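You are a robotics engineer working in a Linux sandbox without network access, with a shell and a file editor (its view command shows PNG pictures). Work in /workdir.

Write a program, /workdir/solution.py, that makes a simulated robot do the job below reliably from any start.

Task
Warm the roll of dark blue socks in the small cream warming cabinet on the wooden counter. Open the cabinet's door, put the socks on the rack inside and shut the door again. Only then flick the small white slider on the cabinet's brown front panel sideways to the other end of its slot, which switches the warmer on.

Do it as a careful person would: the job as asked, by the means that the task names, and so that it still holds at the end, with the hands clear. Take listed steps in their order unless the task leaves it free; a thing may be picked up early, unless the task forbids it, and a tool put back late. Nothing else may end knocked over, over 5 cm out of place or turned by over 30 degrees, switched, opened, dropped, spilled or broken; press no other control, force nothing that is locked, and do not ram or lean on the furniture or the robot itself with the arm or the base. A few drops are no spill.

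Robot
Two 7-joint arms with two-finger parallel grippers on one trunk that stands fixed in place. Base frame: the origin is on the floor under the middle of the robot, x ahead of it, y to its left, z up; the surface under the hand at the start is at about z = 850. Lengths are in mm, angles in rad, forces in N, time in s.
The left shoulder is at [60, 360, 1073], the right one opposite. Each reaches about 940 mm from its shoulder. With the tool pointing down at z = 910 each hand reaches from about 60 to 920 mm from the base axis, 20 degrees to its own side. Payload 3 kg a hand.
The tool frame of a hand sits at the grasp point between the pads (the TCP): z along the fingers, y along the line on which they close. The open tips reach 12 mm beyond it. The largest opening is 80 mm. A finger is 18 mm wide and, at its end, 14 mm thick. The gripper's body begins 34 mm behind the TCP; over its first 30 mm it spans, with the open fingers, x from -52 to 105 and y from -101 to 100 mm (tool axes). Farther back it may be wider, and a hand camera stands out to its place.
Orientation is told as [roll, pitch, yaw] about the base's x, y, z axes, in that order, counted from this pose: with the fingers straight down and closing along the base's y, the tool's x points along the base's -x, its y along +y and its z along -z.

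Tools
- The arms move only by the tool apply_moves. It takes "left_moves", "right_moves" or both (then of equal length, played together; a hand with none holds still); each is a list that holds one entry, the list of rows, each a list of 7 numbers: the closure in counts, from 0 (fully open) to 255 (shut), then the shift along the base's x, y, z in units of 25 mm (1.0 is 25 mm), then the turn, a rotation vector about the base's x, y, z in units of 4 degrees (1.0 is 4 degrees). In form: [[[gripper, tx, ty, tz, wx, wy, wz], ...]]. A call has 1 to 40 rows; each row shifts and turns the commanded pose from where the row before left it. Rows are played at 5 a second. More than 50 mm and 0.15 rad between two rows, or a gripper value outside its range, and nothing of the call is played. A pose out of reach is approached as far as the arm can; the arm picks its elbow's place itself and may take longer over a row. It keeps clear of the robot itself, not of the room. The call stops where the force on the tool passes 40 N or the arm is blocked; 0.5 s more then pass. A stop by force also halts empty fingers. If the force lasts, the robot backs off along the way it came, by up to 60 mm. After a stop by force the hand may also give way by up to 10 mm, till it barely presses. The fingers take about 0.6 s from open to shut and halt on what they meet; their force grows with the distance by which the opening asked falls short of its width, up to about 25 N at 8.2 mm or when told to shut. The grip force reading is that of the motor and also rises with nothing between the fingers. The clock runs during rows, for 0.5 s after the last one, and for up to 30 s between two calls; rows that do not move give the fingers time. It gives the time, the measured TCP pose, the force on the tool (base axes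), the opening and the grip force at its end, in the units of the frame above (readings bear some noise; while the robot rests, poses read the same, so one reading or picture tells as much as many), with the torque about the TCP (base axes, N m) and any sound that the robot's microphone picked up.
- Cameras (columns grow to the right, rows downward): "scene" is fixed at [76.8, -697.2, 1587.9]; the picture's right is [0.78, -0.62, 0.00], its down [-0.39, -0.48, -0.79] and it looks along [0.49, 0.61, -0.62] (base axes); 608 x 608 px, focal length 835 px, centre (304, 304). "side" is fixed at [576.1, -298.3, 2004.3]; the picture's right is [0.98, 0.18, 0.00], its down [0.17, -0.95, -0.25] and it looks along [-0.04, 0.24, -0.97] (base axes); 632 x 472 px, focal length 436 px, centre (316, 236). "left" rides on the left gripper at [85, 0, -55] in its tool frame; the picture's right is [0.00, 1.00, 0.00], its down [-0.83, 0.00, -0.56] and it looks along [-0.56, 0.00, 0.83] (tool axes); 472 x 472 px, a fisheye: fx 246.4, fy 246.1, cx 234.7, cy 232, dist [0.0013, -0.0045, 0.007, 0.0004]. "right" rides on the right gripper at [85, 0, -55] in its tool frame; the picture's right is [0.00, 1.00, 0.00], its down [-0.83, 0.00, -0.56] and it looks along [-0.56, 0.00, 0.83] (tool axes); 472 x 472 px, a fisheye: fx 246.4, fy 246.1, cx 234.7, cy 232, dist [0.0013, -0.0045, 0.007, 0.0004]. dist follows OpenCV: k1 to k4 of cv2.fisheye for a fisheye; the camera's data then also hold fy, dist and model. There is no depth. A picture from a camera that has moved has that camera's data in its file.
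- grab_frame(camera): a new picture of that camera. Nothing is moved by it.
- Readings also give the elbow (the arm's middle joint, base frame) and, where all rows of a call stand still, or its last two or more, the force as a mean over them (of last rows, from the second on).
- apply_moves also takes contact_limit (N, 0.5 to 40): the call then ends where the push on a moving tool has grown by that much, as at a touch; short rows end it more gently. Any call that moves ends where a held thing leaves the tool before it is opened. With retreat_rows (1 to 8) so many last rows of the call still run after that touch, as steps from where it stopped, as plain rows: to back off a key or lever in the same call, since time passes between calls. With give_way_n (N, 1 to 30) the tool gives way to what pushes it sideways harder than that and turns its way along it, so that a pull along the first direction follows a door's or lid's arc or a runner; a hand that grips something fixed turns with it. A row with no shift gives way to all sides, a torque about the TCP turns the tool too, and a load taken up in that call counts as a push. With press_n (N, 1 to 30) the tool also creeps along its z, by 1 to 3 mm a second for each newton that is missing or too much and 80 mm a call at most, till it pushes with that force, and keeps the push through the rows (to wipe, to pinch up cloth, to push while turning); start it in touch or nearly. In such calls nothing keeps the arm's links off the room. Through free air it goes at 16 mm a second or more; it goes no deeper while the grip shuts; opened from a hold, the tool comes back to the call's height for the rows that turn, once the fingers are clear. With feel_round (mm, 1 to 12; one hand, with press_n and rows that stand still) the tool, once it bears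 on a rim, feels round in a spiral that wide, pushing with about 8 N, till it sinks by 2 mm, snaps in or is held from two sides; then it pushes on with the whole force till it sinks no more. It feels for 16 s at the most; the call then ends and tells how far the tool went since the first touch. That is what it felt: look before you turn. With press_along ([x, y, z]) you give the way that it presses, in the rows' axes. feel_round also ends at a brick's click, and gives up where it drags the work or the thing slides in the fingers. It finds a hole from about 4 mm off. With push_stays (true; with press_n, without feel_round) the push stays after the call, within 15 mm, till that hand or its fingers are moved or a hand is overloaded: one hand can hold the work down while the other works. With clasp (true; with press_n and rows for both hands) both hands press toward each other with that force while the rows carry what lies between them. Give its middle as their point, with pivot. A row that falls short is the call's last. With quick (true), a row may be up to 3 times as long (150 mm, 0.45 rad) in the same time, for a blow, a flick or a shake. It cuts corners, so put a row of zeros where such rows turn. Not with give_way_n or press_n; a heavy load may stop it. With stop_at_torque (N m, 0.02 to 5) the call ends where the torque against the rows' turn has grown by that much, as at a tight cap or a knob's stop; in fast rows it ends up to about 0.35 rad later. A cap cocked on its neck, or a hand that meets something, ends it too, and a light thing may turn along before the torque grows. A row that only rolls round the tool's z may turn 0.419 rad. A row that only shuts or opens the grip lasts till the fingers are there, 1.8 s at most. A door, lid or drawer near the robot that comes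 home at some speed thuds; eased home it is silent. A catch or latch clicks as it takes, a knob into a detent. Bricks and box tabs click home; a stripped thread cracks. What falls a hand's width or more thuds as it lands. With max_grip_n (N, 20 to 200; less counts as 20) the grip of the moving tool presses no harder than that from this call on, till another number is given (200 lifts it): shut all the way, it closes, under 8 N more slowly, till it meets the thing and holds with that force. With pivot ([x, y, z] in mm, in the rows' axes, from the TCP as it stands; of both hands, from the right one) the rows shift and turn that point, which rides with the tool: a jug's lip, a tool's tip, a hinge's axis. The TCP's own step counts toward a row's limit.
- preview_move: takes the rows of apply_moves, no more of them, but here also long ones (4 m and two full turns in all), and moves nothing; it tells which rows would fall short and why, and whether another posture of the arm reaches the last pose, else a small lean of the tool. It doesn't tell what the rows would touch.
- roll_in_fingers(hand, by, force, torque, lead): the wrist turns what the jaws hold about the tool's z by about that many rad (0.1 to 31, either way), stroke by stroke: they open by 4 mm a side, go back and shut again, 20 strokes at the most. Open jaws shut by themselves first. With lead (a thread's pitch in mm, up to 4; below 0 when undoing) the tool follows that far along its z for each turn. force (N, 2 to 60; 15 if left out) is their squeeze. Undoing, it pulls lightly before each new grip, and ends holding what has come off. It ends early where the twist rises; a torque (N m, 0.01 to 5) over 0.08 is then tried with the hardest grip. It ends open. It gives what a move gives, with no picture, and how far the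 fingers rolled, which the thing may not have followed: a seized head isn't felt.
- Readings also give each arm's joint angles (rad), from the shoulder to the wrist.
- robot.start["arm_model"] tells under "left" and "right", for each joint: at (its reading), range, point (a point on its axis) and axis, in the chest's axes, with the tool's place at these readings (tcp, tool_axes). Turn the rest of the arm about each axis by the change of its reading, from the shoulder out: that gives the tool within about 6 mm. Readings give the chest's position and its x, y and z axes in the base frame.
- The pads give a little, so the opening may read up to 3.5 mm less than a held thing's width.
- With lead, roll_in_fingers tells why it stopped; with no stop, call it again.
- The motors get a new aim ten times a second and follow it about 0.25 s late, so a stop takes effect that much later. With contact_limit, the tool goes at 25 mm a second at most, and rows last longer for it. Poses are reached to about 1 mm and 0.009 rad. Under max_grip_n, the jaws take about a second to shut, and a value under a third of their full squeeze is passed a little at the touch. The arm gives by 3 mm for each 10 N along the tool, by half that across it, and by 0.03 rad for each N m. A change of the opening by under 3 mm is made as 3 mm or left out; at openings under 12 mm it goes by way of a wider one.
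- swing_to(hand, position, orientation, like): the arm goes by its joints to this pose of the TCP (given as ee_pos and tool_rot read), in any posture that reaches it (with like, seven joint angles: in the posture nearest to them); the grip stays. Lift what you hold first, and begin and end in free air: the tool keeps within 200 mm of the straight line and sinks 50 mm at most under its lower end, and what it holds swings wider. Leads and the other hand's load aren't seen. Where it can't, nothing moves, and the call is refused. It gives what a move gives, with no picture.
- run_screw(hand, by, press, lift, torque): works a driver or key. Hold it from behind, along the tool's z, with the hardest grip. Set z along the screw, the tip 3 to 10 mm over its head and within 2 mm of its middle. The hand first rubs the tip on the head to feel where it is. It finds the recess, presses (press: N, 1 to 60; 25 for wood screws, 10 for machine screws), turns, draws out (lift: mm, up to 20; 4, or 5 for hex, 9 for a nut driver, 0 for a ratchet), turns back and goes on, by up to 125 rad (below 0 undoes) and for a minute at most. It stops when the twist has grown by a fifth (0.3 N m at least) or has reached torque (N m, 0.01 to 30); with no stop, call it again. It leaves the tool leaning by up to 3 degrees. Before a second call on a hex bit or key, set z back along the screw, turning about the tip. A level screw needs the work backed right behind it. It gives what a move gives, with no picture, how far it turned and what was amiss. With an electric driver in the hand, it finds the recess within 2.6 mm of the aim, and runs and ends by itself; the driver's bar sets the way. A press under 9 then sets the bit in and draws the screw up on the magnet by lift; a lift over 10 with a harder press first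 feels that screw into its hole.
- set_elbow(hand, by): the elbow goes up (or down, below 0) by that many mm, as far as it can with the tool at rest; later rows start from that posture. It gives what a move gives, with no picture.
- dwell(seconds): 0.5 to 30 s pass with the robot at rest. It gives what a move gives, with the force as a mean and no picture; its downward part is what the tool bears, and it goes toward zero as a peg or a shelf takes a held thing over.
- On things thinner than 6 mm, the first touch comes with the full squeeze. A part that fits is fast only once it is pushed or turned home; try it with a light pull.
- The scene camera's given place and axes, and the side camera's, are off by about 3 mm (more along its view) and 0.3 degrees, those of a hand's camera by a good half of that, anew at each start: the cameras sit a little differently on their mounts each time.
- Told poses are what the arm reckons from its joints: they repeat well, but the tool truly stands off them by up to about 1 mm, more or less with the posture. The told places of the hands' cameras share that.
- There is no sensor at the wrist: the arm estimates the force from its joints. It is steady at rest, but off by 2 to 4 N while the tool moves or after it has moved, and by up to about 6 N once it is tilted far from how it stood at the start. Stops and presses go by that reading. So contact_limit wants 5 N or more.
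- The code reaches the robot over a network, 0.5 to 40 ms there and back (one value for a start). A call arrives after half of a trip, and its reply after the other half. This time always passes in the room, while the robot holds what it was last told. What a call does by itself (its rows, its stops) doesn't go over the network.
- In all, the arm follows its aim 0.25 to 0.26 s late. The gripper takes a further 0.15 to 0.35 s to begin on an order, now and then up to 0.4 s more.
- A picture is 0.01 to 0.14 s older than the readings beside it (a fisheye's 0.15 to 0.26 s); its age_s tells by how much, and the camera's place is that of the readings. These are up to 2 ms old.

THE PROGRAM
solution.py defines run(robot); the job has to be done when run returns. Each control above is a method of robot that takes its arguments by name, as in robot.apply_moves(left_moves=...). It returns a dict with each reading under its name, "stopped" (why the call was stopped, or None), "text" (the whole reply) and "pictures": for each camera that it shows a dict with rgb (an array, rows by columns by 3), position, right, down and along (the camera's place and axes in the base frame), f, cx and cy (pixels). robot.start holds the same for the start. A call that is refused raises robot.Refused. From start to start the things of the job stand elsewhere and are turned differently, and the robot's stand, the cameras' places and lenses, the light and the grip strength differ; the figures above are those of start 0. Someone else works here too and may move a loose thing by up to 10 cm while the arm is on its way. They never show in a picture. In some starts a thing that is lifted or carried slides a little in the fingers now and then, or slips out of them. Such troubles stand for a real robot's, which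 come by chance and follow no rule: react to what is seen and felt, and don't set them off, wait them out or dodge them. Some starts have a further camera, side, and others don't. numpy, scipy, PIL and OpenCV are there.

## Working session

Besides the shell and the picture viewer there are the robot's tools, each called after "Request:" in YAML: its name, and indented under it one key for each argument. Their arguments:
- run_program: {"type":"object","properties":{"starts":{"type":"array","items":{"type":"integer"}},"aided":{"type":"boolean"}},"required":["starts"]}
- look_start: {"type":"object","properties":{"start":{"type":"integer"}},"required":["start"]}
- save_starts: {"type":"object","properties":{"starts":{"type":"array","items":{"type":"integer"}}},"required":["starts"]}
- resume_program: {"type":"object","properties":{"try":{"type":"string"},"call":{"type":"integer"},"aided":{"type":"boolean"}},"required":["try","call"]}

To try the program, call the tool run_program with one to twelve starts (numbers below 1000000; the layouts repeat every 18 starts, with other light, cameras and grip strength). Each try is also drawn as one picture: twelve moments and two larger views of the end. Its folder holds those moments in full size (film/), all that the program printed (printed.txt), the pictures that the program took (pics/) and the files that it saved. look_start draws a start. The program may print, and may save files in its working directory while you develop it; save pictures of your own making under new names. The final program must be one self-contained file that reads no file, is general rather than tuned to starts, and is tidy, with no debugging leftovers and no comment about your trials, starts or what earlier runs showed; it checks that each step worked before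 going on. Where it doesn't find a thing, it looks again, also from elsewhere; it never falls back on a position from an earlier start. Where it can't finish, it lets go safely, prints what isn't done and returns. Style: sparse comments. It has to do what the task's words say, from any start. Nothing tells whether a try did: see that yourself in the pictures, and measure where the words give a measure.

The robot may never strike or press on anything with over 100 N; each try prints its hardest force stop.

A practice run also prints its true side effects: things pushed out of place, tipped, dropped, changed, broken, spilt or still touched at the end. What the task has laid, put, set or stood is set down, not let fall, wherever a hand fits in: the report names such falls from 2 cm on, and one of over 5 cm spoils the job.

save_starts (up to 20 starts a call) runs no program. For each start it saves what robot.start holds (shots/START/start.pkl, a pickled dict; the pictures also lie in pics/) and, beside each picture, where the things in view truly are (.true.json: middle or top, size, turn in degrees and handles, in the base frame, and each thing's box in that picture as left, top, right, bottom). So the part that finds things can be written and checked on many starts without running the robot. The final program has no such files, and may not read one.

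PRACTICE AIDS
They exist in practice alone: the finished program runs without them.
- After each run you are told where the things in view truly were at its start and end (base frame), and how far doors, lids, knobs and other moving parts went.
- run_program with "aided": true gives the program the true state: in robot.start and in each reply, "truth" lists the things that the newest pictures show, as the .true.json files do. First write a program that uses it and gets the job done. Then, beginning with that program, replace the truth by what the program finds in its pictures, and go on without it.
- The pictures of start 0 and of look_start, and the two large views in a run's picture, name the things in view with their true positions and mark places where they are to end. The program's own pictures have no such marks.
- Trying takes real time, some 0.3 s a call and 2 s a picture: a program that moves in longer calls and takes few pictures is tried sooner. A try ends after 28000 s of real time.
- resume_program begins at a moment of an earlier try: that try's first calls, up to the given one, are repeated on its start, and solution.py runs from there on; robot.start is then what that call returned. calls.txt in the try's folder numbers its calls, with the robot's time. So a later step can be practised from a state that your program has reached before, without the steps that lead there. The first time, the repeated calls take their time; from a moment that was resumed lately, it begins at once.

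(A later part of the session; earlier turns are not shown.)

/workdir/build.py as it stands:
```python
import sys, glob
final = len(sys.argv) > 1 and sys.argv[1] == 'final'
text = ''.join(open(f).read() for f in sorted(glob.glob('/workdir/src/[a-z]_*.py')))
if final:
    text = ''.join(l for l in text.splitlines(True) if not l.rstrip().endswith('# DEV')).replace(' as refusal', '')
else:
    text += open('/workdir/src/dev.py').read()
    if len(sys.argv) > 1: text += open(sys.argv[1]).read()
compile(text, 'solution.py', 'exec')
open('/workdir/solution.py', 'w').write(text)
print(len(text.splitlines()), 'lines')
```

Request:
run_program:
  starts: [54,55,57,58,59,61,63,67,69]
  aided: true

```text
start 54: the program ran to its end; ended at 189 s after 107 calls; force stops 0; side effects: none; picture: runs/026_start54/film.png
truly, at the start (base frame, mm): towel warmer door middle [740.0, 84.0, 971.0], turned to 0.0 degrees (shut 0.0, open 105.0); rolled socks middle [643.0, -358.0, 880.0], turned 108.0 degrees; towel warmer switch middle [725.0, -103.0, 960.0], slid to 0.0 (shut 0.0, open 14.0); towel warmer middle [866.0, 45.0, 965.0], turned -90.0 degrees
truly, at the end (base frame, mm): towel warmer door middle [739.0, 84.0, 971.0], turned to 0.0 degrees (shut 0.0, open 105.0); rolled socks middle [839.0, 98.0, 908.0], turned -180.0 degrees; towel warmer switch middle [724.0, -117.0, 960.0], slid to 14.0 (shut 0.0, open 14.0)
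truly, parts that move: towel warmer door turns from 0 (shut) to 105 (open) degrees: 0 at the start, 0 to 90.6 on the way, 0 at the end; towel warmer switch slides from 0 (shut) to 14 (open) mm: 0 at the start, 0 to 14 on the way, 14 at the end; hanging peg turns from -35 (shut) to 35 (open) degrees: -0 at the start, -0 to -0 on the way, -0 at the end; sock frame peg turns from 0 (shut) to 30 (open) degrees: -0 at the start, -0 to -0 on the way, -0 at the end
Done: the socks are on the rack, the door is shut and the warmer is on.

start 55: the program ran to its end; ended at 221 s after 127 calls; force stops 0; side effects: none; picture: runs/026_start55/film.png
truly, at the start (base frame, mm): towel warmer door middle [865.0, -181.0, 971.0], turned to 0.0 degrees (shut 0.0, open 105.0); rolled socks middle [650.0, -482.0, 880.0], turned -10.0 degrees; towel warmer switch middle [722.0, -302.0, 960.0], slid to 0.0 (shut 0.0, open 14.0); green hot towel middle [389.0, -548.0, 853.0], its own corners [[401.0, -435.0, 853.0], [279.0, -534.0, 853.0], [376.0, -657.0, 853.0], [498.0, -558.0, 853.0]], 100% lying open; rechargeable battery middle [509.0, -679.0, 874.0], turned 135.0 degrees; towel warmer middle [927.0, -298.0, 965.0], turned -135.0 degrees; battery charger middle [638.0, -666.0, 874.0], turned -135.0 degrees; rechargeable battery middle [481.0, -707.0, 874.0], turned 135.0 degrees
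truly, at the end (base frame, mm): towel warmer door middle [865.0, -181.0, 971.0], turned to 0.0 degrees (shut 0.0, open 105.0); rolled socks middle [942.0, -266.0, 908.0], turned -49.0 degrees; towel warmer switch middle [712.0, -312.0, 960.0], slid to 14.0 (shut 0.0, open 14.0)
truly, parts that move: towel warmer door turns from 0 (shut) to 105 (open) degrees: 0 at the start, 0 to 90.3 on the way, 0 at the end; towel warmer switch slides from 0 (shut) to 14 (open) mm: 0 at the start, 0 to 14 on the way, 14 at the end
Done: the socks are on the rack, the door is shut and the warmer is on.

start 57: the program ran to its end; ended at 196 s after 110 calls; force stops 0; side effects: none; picture: runs/026_start57/film.png
truly, at the start (base frame, mm): towel warmer door middle [740.0, 84.0, 971.0], turned to 0.0 degrees (shut 0.0, open 105.0); rolled socks middle [789.0, -261.0, 880.0], turned -140.0 degrees; towel warmer switch middle [725.0, -103.0, 960.0], slid to 0.0 (shut 0.0, open 14.0); towel warmer middle [866.0, 45.0, 965.0], turned -90.0 degrees; green hot towel middle [663.0, -513.0, 853.0], its own corners [[591.0, -424.0, 853.0], [575.0, -580.0, 853.0], [731.0, -599.0, 853.0], [747.0, -442.0, 853.0]], 100% lying open
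truly, at the end (base frame, mm): towel warmer door middle [739.0, 83.0, 971.0], turned to 0.0 degrees (shut 0.0, open 105.0); rolled socks middle [838.0, 86.0, 908.0], turned -167.0 degrees; towel warmer switch middle [725.0, -118.0, 960.0], slid to 14.0 (shut 0.0, open 14.0)
truly, parts that move: towel warmer door turns from 0 (shut) to 105 (open) degrees: 0 at the start, 0 to 90.4 on the way, 0 at the end; towel warmer switch slides from 0 (shut) to 14 (open) mm: 0 at the start, 0 to 14 on the way, 14 at the end; spray bottle trigger turns from 0 (shut) to 20 (open) degrees: -0 at the start, -0 to -0 on the way, -0 at the end; refill pump slides from 0 (shut) to 30 (open) mm: -0 at the start, -0 to -0 on the way, -0 at the end; hanging peg turns from -35 (shut) to 35 (open) degrees: -0 at the start, -0 to -0 on the way, -0 at the end; sock frame peg turns from 0 (shut) to 30 (open) degrees: -0 at the start, -0 to -0 on the way, -0 at the end; hanging peg turns from -35 (shut) to 35 (open) degrees: -0 at the start, -0 to -0 on the way, -0 at the end
Done: the socks are on the rack, the door is shut and the warmer is on.

start 58: the program ran to its end; ended at 193 s after 109 calls; force stops 0; side effects: none; picture: runs/026_start58/film.png
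truly, at the start (base frame, mm): towel warmer door middle [676.0, -54.0, 971.0], turned to 0.0 degrees (shut 0.0, open 105.0); rolled socks middle [852.0, -389.0, 880.0], turned -171.0 degrees; towel warmer switch middle [797.0, -197.0, 960.0], slid to 0.0 (shut 0.0, open 14.0); towel warmer middle [793.0, 8.0, 965.0], turned -45.0 degrees
truly, at the end (base frame, mm): towel warmer door middle [676.0, -54.0, 971.0], turned to 0.0 degrees (shut 0.0, open 105.0); rolled socks middle [742.0, 33.0, 908.0], turned -123.0 degrees; towel warmer switch middle [807.0, -207.0, 960.0], slid to 14.0 (shut 0.0, open 14.0)
truly, parts that move: towel warmer door turns from 0 (shut) to 105 (open) degrees: 0 at the start, 0 to 90.5 on the way, 0 at the end; towel warmer switch slides from 0 (shut) to 14 (open) mm: 0 at the start, 0 to 14 on the way, 14 at the end; second linen door turns from 0 (shut) to 105 (open) degrees: 0 at the start, 0 to 0 on the way, 0 at the end; hanging peg turns from -35 (shut) to 35 (open) degrees: -0 at the start, -0 to -0 on the way, -0 at the end; sock frame peg turns from 0 (shut) to 30 (open) degrees: -0 at the start, -0 to -0 on the way, -0 at the end; sock frame peg turns from 0 (shut) to 30 (open) degrees: -0 at the start, -0 to -0 on the way, -0 at the end; hanging peg turns from -35 (shut) to 35 (open) degrees: -0 at the start, -0 to -0 on the way, -0 at the end; sock frame peg turns from 0 (shut) to 30 (open) degrees: -0 at the start, -0 to -0 on the way, -0 at the end
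Done: the socks are on the rack, the door is shut and the warmer is on.

start 59: the program ran to its end; ended at 194 s after 111 calls; force stops 0; side effects: none; picture: runs/026_start59/film.png
truly, at the start (base frame, mm): towel warmer door middle [740.0, 184.0, 971.0], turned to 0.0 degrees (shut 0.0, open 105.0); rolled socks middle [695.0, -196.0, 880.0], turned -21.0 degrees; towel warmer switch middle [724.0, -3.0, 960.0], slid to 0.0 (shut 0.0, open 14.0); green hot towel middle [663.0, -413.0, 853.0], its own corners [[591.0, -324.0, 853.0], [575.0, -481.0, 853.0], [731.0, -499.0, 853.0], [747.0, -343.0, 853.0]], 100% lying open; towel warmer middle [866.0, 145.0, 965.0], turned -90.0 degrees; rechargeable battery middle [840.0, -420.0, 874.0], turned 180.0 degrees; battery charger middle [922.0, -320.0, 874.0], turned -90.0 degrees; rechargeable battery middle [840.0, -460.0, 874.0], turned 180.0 degrees
truly, at the end (base frame, mm): towel warmer door middle [740.0, 184.0, 971.0], turned to 0.0 degrees (shut 0.0, open 105.0); rolled socks middle [845.0, 204.0, 909.0], turned 16.0 degrees; towel warmer switch middle [724.0, -17.0, 960.0], slid to 14.0 (shut 0.0, open 14.0); green hot towel middle [663.0, -413.0, 853.0], its own corners [[591.0, -324.0, 853.0], [575.0, -481.0, 853.0], [731.0, -499.0, 853.0], [747.0, -343.0, 853.0]], 100% lying open; rinsing cup middle [670.0, -660.0, 894.0], turned 180.0 degrees
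truly, parts that move: towel warmer door turns from 0 (shut) to 105 (open) degrees: 0 at the start, 0 to 90.3 on the way, 0 at the end; towel warmer switch slides from 0 (shut) to 14 (open) mm: 0 at the start, 0 to 14 on the way, 14 at the end; second linen door turns from 0 (shut) to 105 (open) degrees: 0 at the start, 0 to 0 on the way, 0 at the end
Done: the socks are on the rack, the door is shut and the warmer is on.

start 61: the program ran to its end; ended at 249 s after 149 calls; force stops 0; side effects: none; picture: runs/026_start61/film.png
truly, at the start (base frame, mm): towel warmer door middle [740.0, 234.0, 971.0], turned to 0.0 degrees (shut 0.0, open 105.0); rolled socks middle [742.0, -179.0, 880.0], turned 110.0 degrees; towel warmer switch middle [725.0, 47.0, 960.0], slid to 0.0 (shut 0.0, open 14.0); green hot towel middle [663.0, -363.0, 853.0], its own corners [[591.0, -274.0, 853.0], [575.0, -431.0, 853.0], [731.0, -449.0, 853.0], [747.0, -293.0, 853.0]], 100% lying open; towel warmer middle [866.0, 195.0, 965.0], turned -90.0 degrees
truly, at the end (base frame, mm): towel warmer door middle [740.0, 234.0, 971.0], turned to 0.0 degrees (shut 0.0, open 105.0); rolled socks middle [849.0, 244.0, 908.0], turned -170.0 degrees; towel warmer switch middle [725.0, 33.0, 960.0], slid to 14.0 (shut 0.0, open 14.0); rinsing cup middle [670.0, -610.0, 894.0], turned 180.0 degrees; spray bottle trigger middle [650.0, -814.0, 1075.0], turned to -0.0 degrees (shut 0.0, open 20.0); green hot towel middle [663.0, -363.0, 853.0], its own corners [[591.0, -274.0, 853.0], [575.0, -431.0, 853.0], [731.0, -449.0, 853.0], [747.0, -293.0, 853.0]], 100% lying open
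truly, parts that move: towel warmer door turns from 0 (shut) to 105 (open) degrees: 0 at the start, 0 to 90.6 on the way, 0 at the end; towel warmer switch slides from 0 (shut) to 14 (open) mm: 0 at the start, 0 to 14 on the way, 14 at the end; spray bottle trigger turns from 0 (shut) to 20 (open) degrees: -0 at the start, -0 to -0 on the way, -0 at the end; hanging peg turns from -35 (shut) to 35 (open) degrees: -0 at the start, -0 to -0 on the way, -0 at the end; sock frame peg turns from 0 (shut) to 30 (open) degrees: -0 at the start, -0 to -0 on the way, -0 at the end; hanging peg turns from -35 (shut) to 35 (open) degrees: -0 at the start, -0 to -0 on the way, -0 at the end; sock frame peg turns from 0 (shut) to 30 (open) degrees: -0 at the start, -0 to -0 on the way, -0 at the end; hanging peg turns from -35 (shut) to 35 (open) degrees: -0 at the start, -0 to -0 on the way, -0 at the end
Done: the socks are on the rack, the door is shut and the warmer is on.

start 63: the program ran to its end; ended at 170 s after 100 calls; force stops 0; side effects: none; picture: runs/026_start63/film.png
truly, at the start (base frame, mm): towel warmer door middle [740.0, 84.0, 971.0], turned to 0.0 degrees (shut 0.0, open 105.0); rolled socks middle [792.0, -312.0, 880.0], turned -26.0 degrees; towel warmer switch middle [725.0, -103.0, 960.0], slid to 0.0 (shut 0.0, open 14.0); towel warmer middle [866.0, 45.0, 965.0], turned -90.0 degrees
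truly, at the end (base frame, mm): towel warmer door middle [740.0, 84.0, 971.0], turned to 0.0 degrees (shut 0.0, open 105.0); rolled socks middle [850.0, 84.0, 908.0], turned -2.0 degrees; towel warmer switch middle [724.0, -117.0, 960.0], slid to 14.0 (shut 0.0, open 14.0); green hot towel middle [663.0, -513.0, 853.0], its own corners [[591.0, -424.0, 853.0], [575.0, -580.0, 853.0], [731.0, -599.0, 853.0], [747.0, -442.0, 853.0]], 100% lying open
truly, parts that move: towel warmer door turns from 0 (shut) to 105 (open) degrees: 0 at the start, 0 to 90.3 on the way, 0 at the end; towel warmer switch slides from 0 (shut) to 14 (open) mm: 0 at the start, 0 to 14 on the way, 14 at the end
Done: the socks are on the rack, the door is shut and the warmer is on.

start 67: the program ran to its end; ended at 200 s after 111 calls; force stops 0; side effects: none; picture: runs/026_start67/film.png
truly, at the start (base frame, mm): towel warmer door middle [393.0, 794.0, 971.0], turned to 0.0 degrees (shut 0.0, open 105.0); rolled socks middle [658.0, 450.0, 880.0], turned -54.0 degrees; towel warmer switch middle [514.0, 652.0, 960.0], slid to 0.0 (shut 0.0, open 14.0); towel warmer middle [510.0, 856.0, 965.0], turned -45.0 degrees
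truly, at the end (base frame, mm): towel warmer door middle [393.0, 794.0, 971.0], turned to 0.0 degrees (shut 0.0, open 105.0); rolled socks middle [458.0, 883.0, 908.0], turned -111.0 degrees; towel warmer switch middle [524.0, 642.0, 960.0], slid to 14.0 (shut 0.0, open 14.0)
truly, parts that move: towel warmer door turns from 0 (shut) to 105 (open) degrees: 0 at the start, 0 to 90 on the way, 0 at the end; towel warmer switch slides from 0 (shut) to 14 (open) mm: 0 at the start, 0 to 14 on the way, 14 at the end; second linen door turns from 0 (shut) to 105 (open) degrees: 0 at the start, 0 to 0 on the way, 0 at the end
Done: the socks are on the rack, the door is shut and the warmer is on.

start 69: the program ran to its end; ended at 191 s after 109 calls; force stops 0; side effects: none; picture: runs/026_start69/film.png
truly, at the start (base frame, mm): towel warmer door middle [740.0, 84.0, 971.0], turned to 0.0 degrees (shut 0.0, open 105.0); rolled socks middle [618.0, -335.0, 880.0], turned 150.0 degrees; towel warmer switch middle [725.0, -103.0, 960.0], slid to 0.0 (shut 0.0, open 14.0); green hot towel middle [663.0, -513.0, 853.0], its own corners [[591.0, -424.0, 853.0], [575.0, -580.0, 853.0], [731.0, -599.0, 853.0], [747.0, -442.0, 853.0]], 100% lying open
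truly, at the end (base frame, mm): towel warmer door middle [739.0, 84.0, 971.0], turned to 0.0 degrees (shut 0.0, open 105.0); rolled socks middle [846.0, 98.0, 908.0], turned 180.0 degrees; towel warmer switch middle [724.0, -117.0, 960.0], slid to 14.0 (shut 0.0, open 14.0); green hot towel middle [663.0, -513.0, 853.0], its own corners [[591.0, -424.0, 853.0], [575.0, -580.0, 853.0], [731.0, -599.0, 853.0], [747.0, -442.0, 853.0]], 100% lying open; rinsing cup middle [670.0, -760.0, 894.0], turned 180.0 degrees
truly, parts that move: towel warmer door turns from 0 (shut) to 105 (open) degrees: 0 at the start, 0 to 90.7 on the way, 0 at the end; towel warmer switch slides from 0 (shut) to 14 (open) mm: 0 at the start, 0 to 14 on the way, 14 at the end; second linen door turns from 0 (shut) to 105 (open) degrees: 0 at the start, 0 to 0 on the way, 0 at the end; hanging peg turns from -35 (shut) to 35 (open) degrees: -0 at the start, -0 to -0 on the way, -0 at the end; sock frame peg turns from 0 (shut) to 30 (open) degrees: -0 at the start, -0 to -0 on the way, -0 at the end; hanging peg turns from -35 (shut) to 35 (open) degrees: -0 at the start, -0 to -0 on the way, -0 at the end; sock frame peg turns from 0 (shut) to 30 (open) degrees: -0 at the start, -0 to -0 on the way, -0 at the end
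Done: the socks are on the rack, the door is shut and the warmer is on.
```

```bash
cd /workdir && python3 build.py final && diff solution.py /tmp/final_v2.py && echo SAME && wc -l solution.py && ls runs | tail -5
```

```text
1330 lines
SAME
1330 solution.py
026_start59
026_start61
026_start63
026_start67
026_start69
```

```bash
cd /workdir && sed -n 1,420p solution.py
```

```text
"""Put the blue socks in the warming cabinet, shut its door and switch it on.

Cabinet frame: origin on the floor under the door's hinge, x into the cabinet, y to its left.
Lengths are in mm. Moves are planned on a sphere model of the arms against a box model of the room.
"""
import itertools

import cv2
import numpy as np
from scipy import ndimage, optimize
from scipy.spatial.transform import Rotation

HANDS = ("left", "right")
UP = np.array([0.0, 0.0, 1.0])
TOOL_DOWN = np.diag([-1.0, 1.0, -1.0])
HAND_CAMERA, HAND_CAMERA_ALONG = np.array([85.0, 0.0, -55.0]), np.array([-0.56, 0.0, 0.83])
rad = np.radians

COUNTER_Z, COUNTER_EDGE, RACK_X, RACK_Z = 850.0, -182.0, 110.0, 878.0
HANDLE = np.array([-32.4, -271.0, 971.0])
SLIDER_ENDS, SLIDER_Z, KNOB_FRONT, KNOB_WIDTH = (-341.0, -355.0), 960.0, -16.0, 12.0
LANE = -92.0
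SOCKS_BOX = ((-46, -30, 850), (46, 30, 909))
SOCKS_AREA = ((-140, -130, 850), (140, 130, 905))
SOCKS_Z, ROLL_RADIUS, ROLL_HALF, ROLL_ROUND = 880.0, 27.5, 43.0, 7.0
DOOR_BOX = ((0, -308, 864), (16, 0, 1078))
HANDLE_BOX = ((-38, -276, 918), (0, -265, 1024))
SLIDER_BOX = ((-16, -363, 950), (0, -333, 970))
COUNTER_BOX = ((COUNTER_EDGE, -2500, 0), (400, 65, COUNTER_Z))
CABINET_BOX = ((17, -388, 850), (268, 2, 1080))
PANEL_BOX = ((0, -388, 850), (268, -308, 1080))
SHELL_BOXES = (((17, -308, 850), (268, 2, RACK_Z)), ((17, -308, 1064), (268, 2, 1080)),
               ((17, -14, 850), (268, 2, 1080)), ((17, -308, 850), (268, -292, 1080)),
               ((248, -308, 850), (268, 2, 1080)))
SURROUNDINGS = (((350, -2500, 0), (900, 1500, 2500)),  # back wall
                ((-2500, 830, 0), (900, 1500, 2500)),  # side wall
                ((110, -2500, 1325), (400, 160, 2200)),  # shelves
                ((50, 160, 1345), (400, 830, 2200)),  # peg hanger
                ((-2500, 710, 1200), (-700, 830, 1750)),  # first aid cupboard
                ((-2500, 150, 0), (-820, 830, 1080)),  # work table
                ((-170, -2500, 850), (400, -920, 1180)),  # cup and bottles
                ((90, -920, 850), (400, -735, 902)),  # cells
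                ((143, -735, 850), (400, -594, 900)))  # charger
STAND_BOXES = (((-250, -510, 0), (180, 510, 745)), ((-400, -60, 0), (-110, 60, 1650)),
               ((-200, -140, 1470), (10, 140, 1650)), ((-1500, -1500, 0), (-200, 1500, 1150)))


def turn_z(angle):
    c, s = np.cos(angle), np.sin(angle)
    return np.array([[c, -s, 0.0], [s, c, 0.0], [0.0, 0.0, 1.0]])


def aim(yaw, tilt, camera_up=False, lean=0.0):
    """Tool axes with the fingers raised by tilt from straight down toward the heading yaw."""
    axes = turn_z(yaw) @ Rotation.from_euler("yx", [-tilt, lean]).as_matrix() @ TOOL_DOWN
    return axes @ turn_z(np.pi) if camera_up else axes


def rotation_between(start, end):
    return Rotation.from_matrix(end @ np.swapaxes(start, -1, -2)).as_rotvec()


def wrap(angle, period=2 * np.pi):
    return (angle + period / 2) % period - period / 2


def box_distance(points, box):
    low, high = np.array(box, np.float32)
    gap = np.abs(points - (low + high) / 2) - (high - low) / 2
    x, y, z = gap[..., 0], gap[..., 1], gap[..., 2]
    outside = np.sqrt(np.maximum(x, 0) ** 2 + np.maximum(y, 0) ** 2 + np.maximum(z, 0) ** 2)
    return outside + np.minimum(np.maximum(np.maximum(x, y), z), 0)


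def rod(start, end, radius, count):
    return [(*p, radius) for p in np.linspace(start, end, count)]


class Frame:
    """A place and a heading on the floor."""

    def __init__(self, x, y, yaw):
        self.origin, self.yaw, self.axes = np.array([x, y, 0.0]), yaw, turn_z(yaw)

    def to_base(self, points):
        return np.asarray(points) @ self.axes.T + self.origin

    def from_base(self, points):
        return (np.asarray(points) - self.origin) @ self.axes

    def swung(self, door_angle):
        return Frame(self.origin[0], self.origin[1], self.yaw - door_angle)


class Arm:
    """Batched kinematics of one arm, and the spheres that cover it."""

    # Right arm at zero readings, from its shoulder; the left arm is its mirror image.
    LINKS = (rod((0, 0, -290), (0, 0, -200), 85, 2),
             rod((0, 0, -110), (0, -60, 0), 64, 3),
             rod((0, 65, 0), (0, 0, 170), 64, 4),
             [(5, 5, 240, 64)] + rod((82, 20, 316), (82, 60, 316), 58, 2),
             rod((82, -60, 316), (0, 0, 415), 62, 3),
             rod((0, 0, 460), (0, 65, 550), 56, 3) + rod((0, 85, 600), (0, 92, 650), 40, 2)
             + rod((0, 35, 700), (0, 80, 700), 54, 2),
             [(0, -5, 700, 52), (-45, 0, 700, 52)] + rod((-88, 0, 660), (-88, 0, 735), 50, 3))
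    HAND = ([(0, 0, -122, 45), (0, 0, -155, 46), (0, -58, -122, 35), (92, 0, -64, 20), (58, 0, -83, 12)]
            + rod((0, -84, -53), (0, 84, -53), 19, 9) + rod((0, -73, -78), (0, 73, -78), 29, 6)
            + rod((-38, -22, -63), (-38, 22, -63), 15, 3) + rod((-38, -22, -90), (-38, 22, -90), 15, 3))
    FINGER = ((0, 6, 3.5, 9), (0, 9, -9, 11), (0, 13, -24, 13))

    def __init__(self, start, hand):
        model, chest = start["arm_model"][hand], np.array(start["chest position"], float)
        axes = np.array(start["chest axes"], float).T
        self.at = np.array(model["at"])
        self.low, self.high = np.array(model["range"]).T
        self.points = np.array(model["point"]) @ axes.T + chest
        self.axes = np.array(model["axis"]) @ axes.T
        self.axes /= np.linalg.norm(self.axes, axis=1)[:, None]
        self.tcp = axes @ model["tcp"] + chest
        self.tool = Rotation.from_matrix(axes @ np.array(model["tool_axes"]).T).as_matrix()
        self.cross = np.array([np.cross(np.eye(3), axis) for axis in self.axes])
        self.mirror = np.array([1, 1 if hand == "right" else -1, 1])
        turns, shifts = self.chain(np.zeros(7))
        self.links = [(np.array(link)[:, :3] * self.mirror + self.points[0] - shifts[j, 0]) @ turns[j, 0]
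                      for j, link in enumerate(self.LINKS)]
        balls = [*self.LINKS, self.HAND, self.FINGER * 2]
        self.radii = np.array([ball[3] for link in balls for ball in link], np.float32)
        self.link_of = np.array([j for j, link in enumerate(balls) for _ in link])

    def chain(self, joints):
        change = (np.atleast_2d(joints) - self.at).T[..., None, None]
        cross = self.cross[:, None]
        steps = np.eye(3) + np.sin(change) * cross + (1 - np.cos(change)) * (cross @ cross)
        turns, shifts = np.zeros((8, change.shape[1], 3, 3)), np.zeros((8, change.shape[1], 3))
        turns[0] = np.eye(3)
        for j in range(7):
            turns[j + 1] = turns[j] @ steps[j]
            shifts[j + 1] = shifts[j] + (turns[j] - turns[j + 1]) @ self.points[j]
        return turns, shifts

    def pose(self, joints):
        turns, shifts = self.chain(joints)
        return turns[7] @ self.tcp + shifts[7], turns[7] @ self.tool

    def spheres(self, joints, opening):
        turns, shifts = self.chain(joints)
        finger = np.array(self.FINGER)[:, :3] + (0, opening / 2, 0)
        hand = np.vstack([np.array(self.HAND)[:, :3] * self.mirror, finger, finger * (1, -1, 1)])
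        parts = [*self.links, hand @ self.tool.T + self.tcp]
        return np.concatenate([part @ turns[j].transpose(0, 2, 1) + shifts[j][:, None]
                               for j, part in enumerate(parts)], 1).astype(np.float32)

    def step(self, joints, place, axes, damping, stride):
        """One least-squares step toward the poses; also the error before it and the Jacobian."""
        turns, shifts = self.chain(joints)
        tcp = turns[7] @ self.tcp + shifts[7]
        spin = np.einsum("jnab,jb->nja", turns[:7], self.axes)
        pivot = np.einsum("jnab,jb->nja", turns[:7], self.points) + shifts[:7].transpose(1, 0, 2)
        jacobian = np.concatenate([np.cross(spin, tcp[:, None] - pivot) / 300, spin], 2)
        error = np.hstack([(place - tcp) / 300, rotation_between(turns[7] @ self.tool, axes)])
        gram = jacobian.transpose(0, 2, 1) @ jacobian
        change = (jacobian @ np.linalg.solve(gram + damping * np.eye(6), error[..., None]))[..., 0]
        change /= np.maximum(1, np.abs(change).max(1) / stride)[:, None]
        return np.clip(joints + change, self.low, self.high), np.linalg.norm(error, axis=1), gram

    def solve(self, joints, place, axes):
        joints, solved = joints.copy(), np.zeros(len(joints), bool)
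        for damping in np.geomspace(0.05, 1e-4, 22):
            busy = np.flatnonzero(~solved)
            if len(busy):
                joints[busy], error, _ = self.step(joints[busy], place[busy], axes[busy], damping, 0.5)
                solved[busy] = error < 2e-3
        return joints, solved

    def limit_margin(self, joints):
        return np.minimum(joints - self.low, self.high - joints).min(-1)


class Room:
    """What one arm has to keep clear of."""

    def __init__(self, arm, cabinet, other_arm, loose, hollow, bumps):
        self.arm, self.cabinet, self.other_arm, self.loose, self.bumps = arm, cabinet, other_arm, loose, bumps
        self.near = (COUNTER_BOX, PANEL_BOX) + (SHELL_BOXES if hollow else (CABINET_BOX,))
        self.moving = arm.link_of >= 3
        self.hand = arm.link_of[self.moving] >= 7
        self.finger = arm.link_of[self.moving] == 8

    def clearance(self, joints, opening, door, touch=None):
        """The least gap left by each posture. Close work is guided by sight, so then the hand's gaps count double."""
        arm = self.arm
        every = arm.spheres(joints, opening)
        centres, radii = every[:, self.moving], arm.radii[self.moving]
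        local = self.cabinet.from_base(centres).astype(np.float32)
        c, s = (f(np.reshape(door, (-1, 1))).astype(np.float32) for f in (np.cos, np.sin))
        x, y, z = local[..., 0], local[..., 1], local[..., 2]
        on_door = np.stack([c * x - s * y, s * x + c * y, z], -1)
        gaps = [box_distance(local, box) for box in self.near] + [box_distance(on_door, DOOR_BOX)]
        for name, points, box in (("handle", on_door, HANDLE_BOX), ("slider", local, SLIDER_BOX)):
            gaps.append(box_distance(points, box) + 100 * (self.finger & (touch == name)))
        gaps += [box_distance(frame.from_base(centres), box) for frame, box in self.loose]
        gap = np.min(gaps, 0) - radii
        if touch:
            gap = gap * np.where(self.hand, 2, 1) + 20 * (self.finger & (touch != "socks"))
        far = [box_distance(local, box) for box in SURROUNDINGS] + [box_distance(centres, box) for box in STAND_BOXES]
        gap = np.minimum(gap, np.min(far, 0) - radii - 10 * ~self.hand).min(1)
        base, outer = arm.link_of <= 2, arm.link_of >= 6
        gap = np.minimum(gap, self.apart(every[:, outer], arm.radii[outer], every[:, base], arm.radii[base]) - 15)
        forearm, hand = arm.link_of == 5, arm.link_of == 7
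        gap = np.minimum(gap, self.apart(every[:, hand][:, 2:], arm.radii[hand][2:],
                                         every[:, forearm], arm.radii[forearm]) + 15)
        if self.other_arm is not None:
            gap = np.minimum(gap, self.apart(centres, radii, self.other_arm, arm.radii) - 35)
        for posture in self.bumps:
            gap = np.minimum(gap, 100 * np.linalg.norm(joints - posture, axis=-1) - 25)
        return gap

    @staticmethod
    def apart(a, a_radii, b, b_radii):
        square = (a ** 2).sum(-1)[..., None] + (b ** 2).sum(-1)[:, None] - 2 * a @ b.transpose(0, 2, 1)
        return (np.sqrt(np.maximum(square, 0)) - a_radii[:, None] - b_radii).min((1, 2))


class Plan:
    def __init__(self, hand, option, path, joints, quality):
        self.hand, self.option, self.path, self.joints, self.quality = hand, option, path, joints, quality


def track(room, joints, paths, which, touch):
    """Follow paths[which] from the given postures as the controller would, and rate each try.

    A path is a list of (place, axes, opening, door angle). A rating of 1 leaves ample room to
    obstacles, joint limits and singular postures; at 0 one of them is met.
    """
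    arm = room.arm
    places, axes, _, doors = (np.array([[point[k] for point in path] for path in paths]) for k in range(4))
    history = np.zeros((len(joints), places.shape[1], 7))
    quality, joints = np.full(len(joints), 1.5), joints.copy()
    for k in range(places.shape[1]):
        live = np.flatnonzero(quality > 0)
        if not len(live):
            break
        now, path = joints[live], which[live]
        for stride in (0.08, 0.12, 0.2, 0.2, 0.2):
            now, error, gram = arm.step(now, places[path, k], axes[path, k], 1e-4, stride)
        agility = np.sqrt(np.maximum(np.linalg.eigvalsh(gram)[:, 0], 0))
        gap = room.clearance(now, paths[0][k][2], doors[path, k], touch)
        rating = np.min([gap / 25, (arm.limit_margin(now) - 0.03) / 0.25, (agility - 0.06) / 0.14], 0)
        quality[live] = np.minimum(quality[live], np.where(error < 5e-3, rating, -1))
        joints[live] = history[live, k] = now
    return history, quality


def search(room, hand, options, make_path, current, rng, touch, tries):
    """Plans for the options' paths, each from some posture that reaches its start."""
    arm, paths = room.arm, [make_path(option) for option in options]
    which = np.arange(max(tries, len(paths))) % len(paths)
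    seeds = rng.uniform(arm.low + 0.3, arm.high - 0.3, (len(which), 7))
    near = rng.random(len(which)) < 0.25
    seeds[near] = np.clip(current + rng.normal(0, 0.4, (near.sum(), 7)), arm.low, arm.high)
    places, axes = (np.array([path[0][k] for path in paths]) for k in (0, 1))
    plans = []
    for _ in range(2):
        joints, solved = arm.solve(seeds, places[which], axes[which])
        which = which[solved]
        history, quality = track(room, joints[solved], paths, which, touch)
        plans += [Plan(hand, options[which[i]], paths[which[i]], history[i], min(quality[i], 1))
                  for i in np.flatnonzero(quality > 0)]
        best = np.argsort(-quality)[:40].repeat(tries // 160)
        if not len(best):
            break
        which = which[best]
        seeds = np.clip(history[best, 0] + rng.normal(0, 0.3, (len(best), 7)), arm.low, arm.high)
    return plans


def route(room, start, goal, opening, door, rng, margin, turns):
    """Postures that lead from start to goal by straight moves of the joints, or None."""
    ends = np.array([start, goal])
    end_gaps = room.clearance(ends, opening, door)

    def free_share(a, b):
        line = np.linspace(a, b, int(np.abs(b - a).max() / 0.04) + 2)
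        away = np.linalg.norm(line[:, None] - ends, axis=2)
        needed = np.minimum(margin, (end_gaps - 4 + 25 * away).min(1))
        blocked = np.flatnonzero(room.clearance(line, opening, door) < needed)
        return 1.0 if not len(blocked) else max(0, blocked[0] - 2) / (len(line) - 1)

    def grow(tree, target):
        near = tree[int(np.argmin([np.linalg.norm(node[-1] - target) for node in tree]))]
        share = free_share(near[-1], target)
        if share == 0:
            return None, False
        tree.append(near + [near[-1] + share * (target - near[-1])])
        return tree[-1], share == 1

    def tauten(way):
        steps = [way[0]] + [step for a, b in zip(way, way[1:]) for step in np.linspace(a, b, 6)[1:]]
        short = [0]
        while short[-1] < len(steps) - 1:
            short.append(next(k for k in range(len(steps) - 1, short[-1], -1)
                              if k == short[-1] + 1 or free_share(steps[short[-1]], steps[k]) == 1))
        return [steps[k] for k in short]

    if free_share(start, goal) == 1:
        return [start, goal]
    trees, low, high = ([[start]], [[goal]]), room.arm.low + 0.15, room.arm.high - 0.15
    for turn in range(turns):
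        side = turn % 2
        around = ends[side] + rng.uniform(0, 0.6) * (ends[1 - side] - ends[side])
        branch, _ = grow(trees[side], np.clip(rng.normal(around, 0.25 + turn / 600), low, high))
        other, joined = grow(trees[1 - side], branch[-1]) if branch else (None, False)
        if joined:
            way = (branch + other[-2::-1])[::1 - 2 * side]
            return tauten(tauten(way)[::-1])[::-1]
    return None


def door_path(cabinet, start, end, option):
    """Come up to the handle, swing the door while the bar turns in the jaws, and draw back."""
    slant_from, slant_to, tilt, camera_up = option
    path = []
    for share in np.linspace(0, 1, 14):
        angle = start + share * (end - start)
        door = cabinet.swung(angle)
        axes = aim(door.yaw + rad(slant_from + share * (slant_to - slant_from)), rad(tilt), camera_up)
        path.append((door.to_base(HANDLE), axes, 12, angle))
    (first, first_axes, *_), (last, last_axes, *_) = path[0], path[-1]
    return ([(first - back * first_axes[:, 2], first_axes, 34, start) for back in (65, 30, 0)] + path[1:]
            + [(last - back * last_axes[:, 2], last_axes, 34, end) for back in (0, 25, 55)])


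def door_grasps(start, end):
    slants = [range(-30, 21 if angle < rad(25) else 61, 10) for angle in (start, end)]
    return list(itertools.product(*slants, (48, 60, 72, 85), (False, True)))


# Parts of a path that moves the socks.
HOVER, ABOVE, GRASP, LIFTED, HALFWAY, OVER, DOWN = 0, 1, 3, 4, 13, 20, 21


def carry(cabinet, door, socks, stops, back, axes):
    """Tool poses that take the roll, gripped back from its middle, through the stops.

    A stop is x, y, the height of the roll's foot over the counter, and its heading, in the cabinet frame.
    """
    stops, counts = np.array(stops, float), (1, 4, 5, 7, 1)
    line = [stops[0]] + [s for a, b, n in zip(stops, stops[1:], counts) for s in np.linspace(a, b, n + 1)[1:]]
    heading = turn_z(cabinet.yaw + stops[0, 3])
    along = socks.along @ heading
    grip = (socks.middle[2] - socks.foot + 3) * UP - back * along * np.sign(along[0]) * (abs(along[0]) > 0.5)
    turns = [turn_z(cabinet.yaw + stop[3]) for stop in line]
    return [(cabinet.to_base((x, y, COUNTER_Z + lift)) + turn @ grip, turn @ axes, 56, door)
            for (x, y, lift, _), turn in zip(line, turns)]


def approach(pose, way):
    return [(pose[0] + share * way, pose[1], 80, pose[3]) for share in (1, 0.6, 0.3, 0)]


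def load_path(cabinet, door, socks, option):
    """Take the roll by one end with the hand low behind it, and lay it on the rack."""
    reverse, heading, mouth_x, mouth_y, rack_y = option
    x, y, _ = cabinet.from_base(socks.middle)
    yaw, heading = wrap(socks.yaw - cabinet.yaw + np.pi * reverse), rad(heading)
    on_rack = RACK_Z - COUNTER_Z
    high = on_rack + 12
    stops = [(x, y, socks.foot - COUNTER_Z, yaw), (x, y, high, yaw),
             (mouth_x, min(y, mouth_y), high, (yaw + heading) / 2), (mouth_x, mouth_y, high, heading),
             (RACK_X, rack_y, high, heading), (RACK_X, rack_y, on_rack, heading)]
    path = carry(cabinet, door, socks, stops, 26, aim(0, rad(52), True))
    out = [(place, axes, 80, door) for place, axes, *_ in (path[-1], *path[-2:-10:-1])]
    way = 55 * UP - 60 * path[0][1][:, 2] if x < 15 else 20 * UP - 110 * turn_z(cabinet.yaw + yaw)[:, 0]
    return approach(path[0], way) + path[1:] + out


LOADS = list(itertools.product((0, 1), (-12, 0, 12, 24), (LANE, LANE + 20), (-160, -190, -220), (-140, -155)))


def shift_path(cabinet, door, socks, spot, option):
    """Take the roll from above and set it down on the spot (x, y, heading in the cabinet frame)."""
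    reverse, reverse_after, tilt, lean = option
    x, y, _ = cabinet.from_base(socks.middle)
    yaw, foot = wrap(socks.yaw - cabinet.yaw + np.pi * reverse), socks.foot - COUNTER_Z
    heading = yaw + wrap(spot[2] + np.pi * reverse_after - yaw)
    stops = [(x, y, foot, yaw), (x, y, foot + 15, yaw), (LANE, y, foot + 15, yaw + 0.2 * (heading - yaw)),
             (LANE, (y + spot[1]) / 2, 15, yaw + 0.6 * (heading - yaw)), (*spot[:2], 15, heading),
             (*spot[:2], 0, heading)]
    path = carry(cabinet, door, socks, stops, 0.4 * tilt, aim(0, rad(tilt), lean=rad(lean)))
    return (approach(path[0], -120 * path[0][1][:, 2]) + path[1:]
            + approach(path[-1], -100 * path[-1][1][:, 2])[::-1])


SHIFTS = list(itertools.product((0, 1), (0, 1), (-20, 0, 20), (-12, 0, 12)))
STAGING_SPOTS = ((LANE, -260, rad(10)), (LANE, -190, 0.0), (LANE, -340, rad(35)), (LANE, -450, rad(70)))


def rake_stroke(cabinet, socks):
    """The stroke that takes the roll toward an open place, or farther onto the rack (base frame)."""
    x, y, _ = cabinet.from_base(socks.middle)
    if socks.foot > RACK_Z - 10:
        goal = (RACK_X, np.clip(y, -190, -120))
    elif y < PANEL_BOX[0][1]:
        goal = (min(x, -55), min(y, -510))
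    else:
        goal = (-66, y) if x > -50 else (x, min(y, -190))
    stroke = cabinet.axes @ (goal[0] - x, goal[1] - y, 0)
    return stroke * 55 / max(55, np.linalg.norm(stroke))


def rake_path(cabinet, door, socks, stroke, option):
    """Bring the fingertips down behind the roll's crest and draw it along."""
    heading, tilt, camera_up = option
    axes, way = aim(cabinet.yaw + rad(heading), rad(tilt), camera_up), stroke / np.linalg.norm(stroke)
    start = socks.middle + 22 * UP - (22 + 30 * abs(way @ socks.along)) * way
    back = 45 * UP - 45 * axes[:, 2]
    stops = (back, 30 * UP, 0, stroke / 2, stroke, stroke + 30 * UP, stroke + back)
    return [(start + stop, axes, 14, door) for stop in stops]
```

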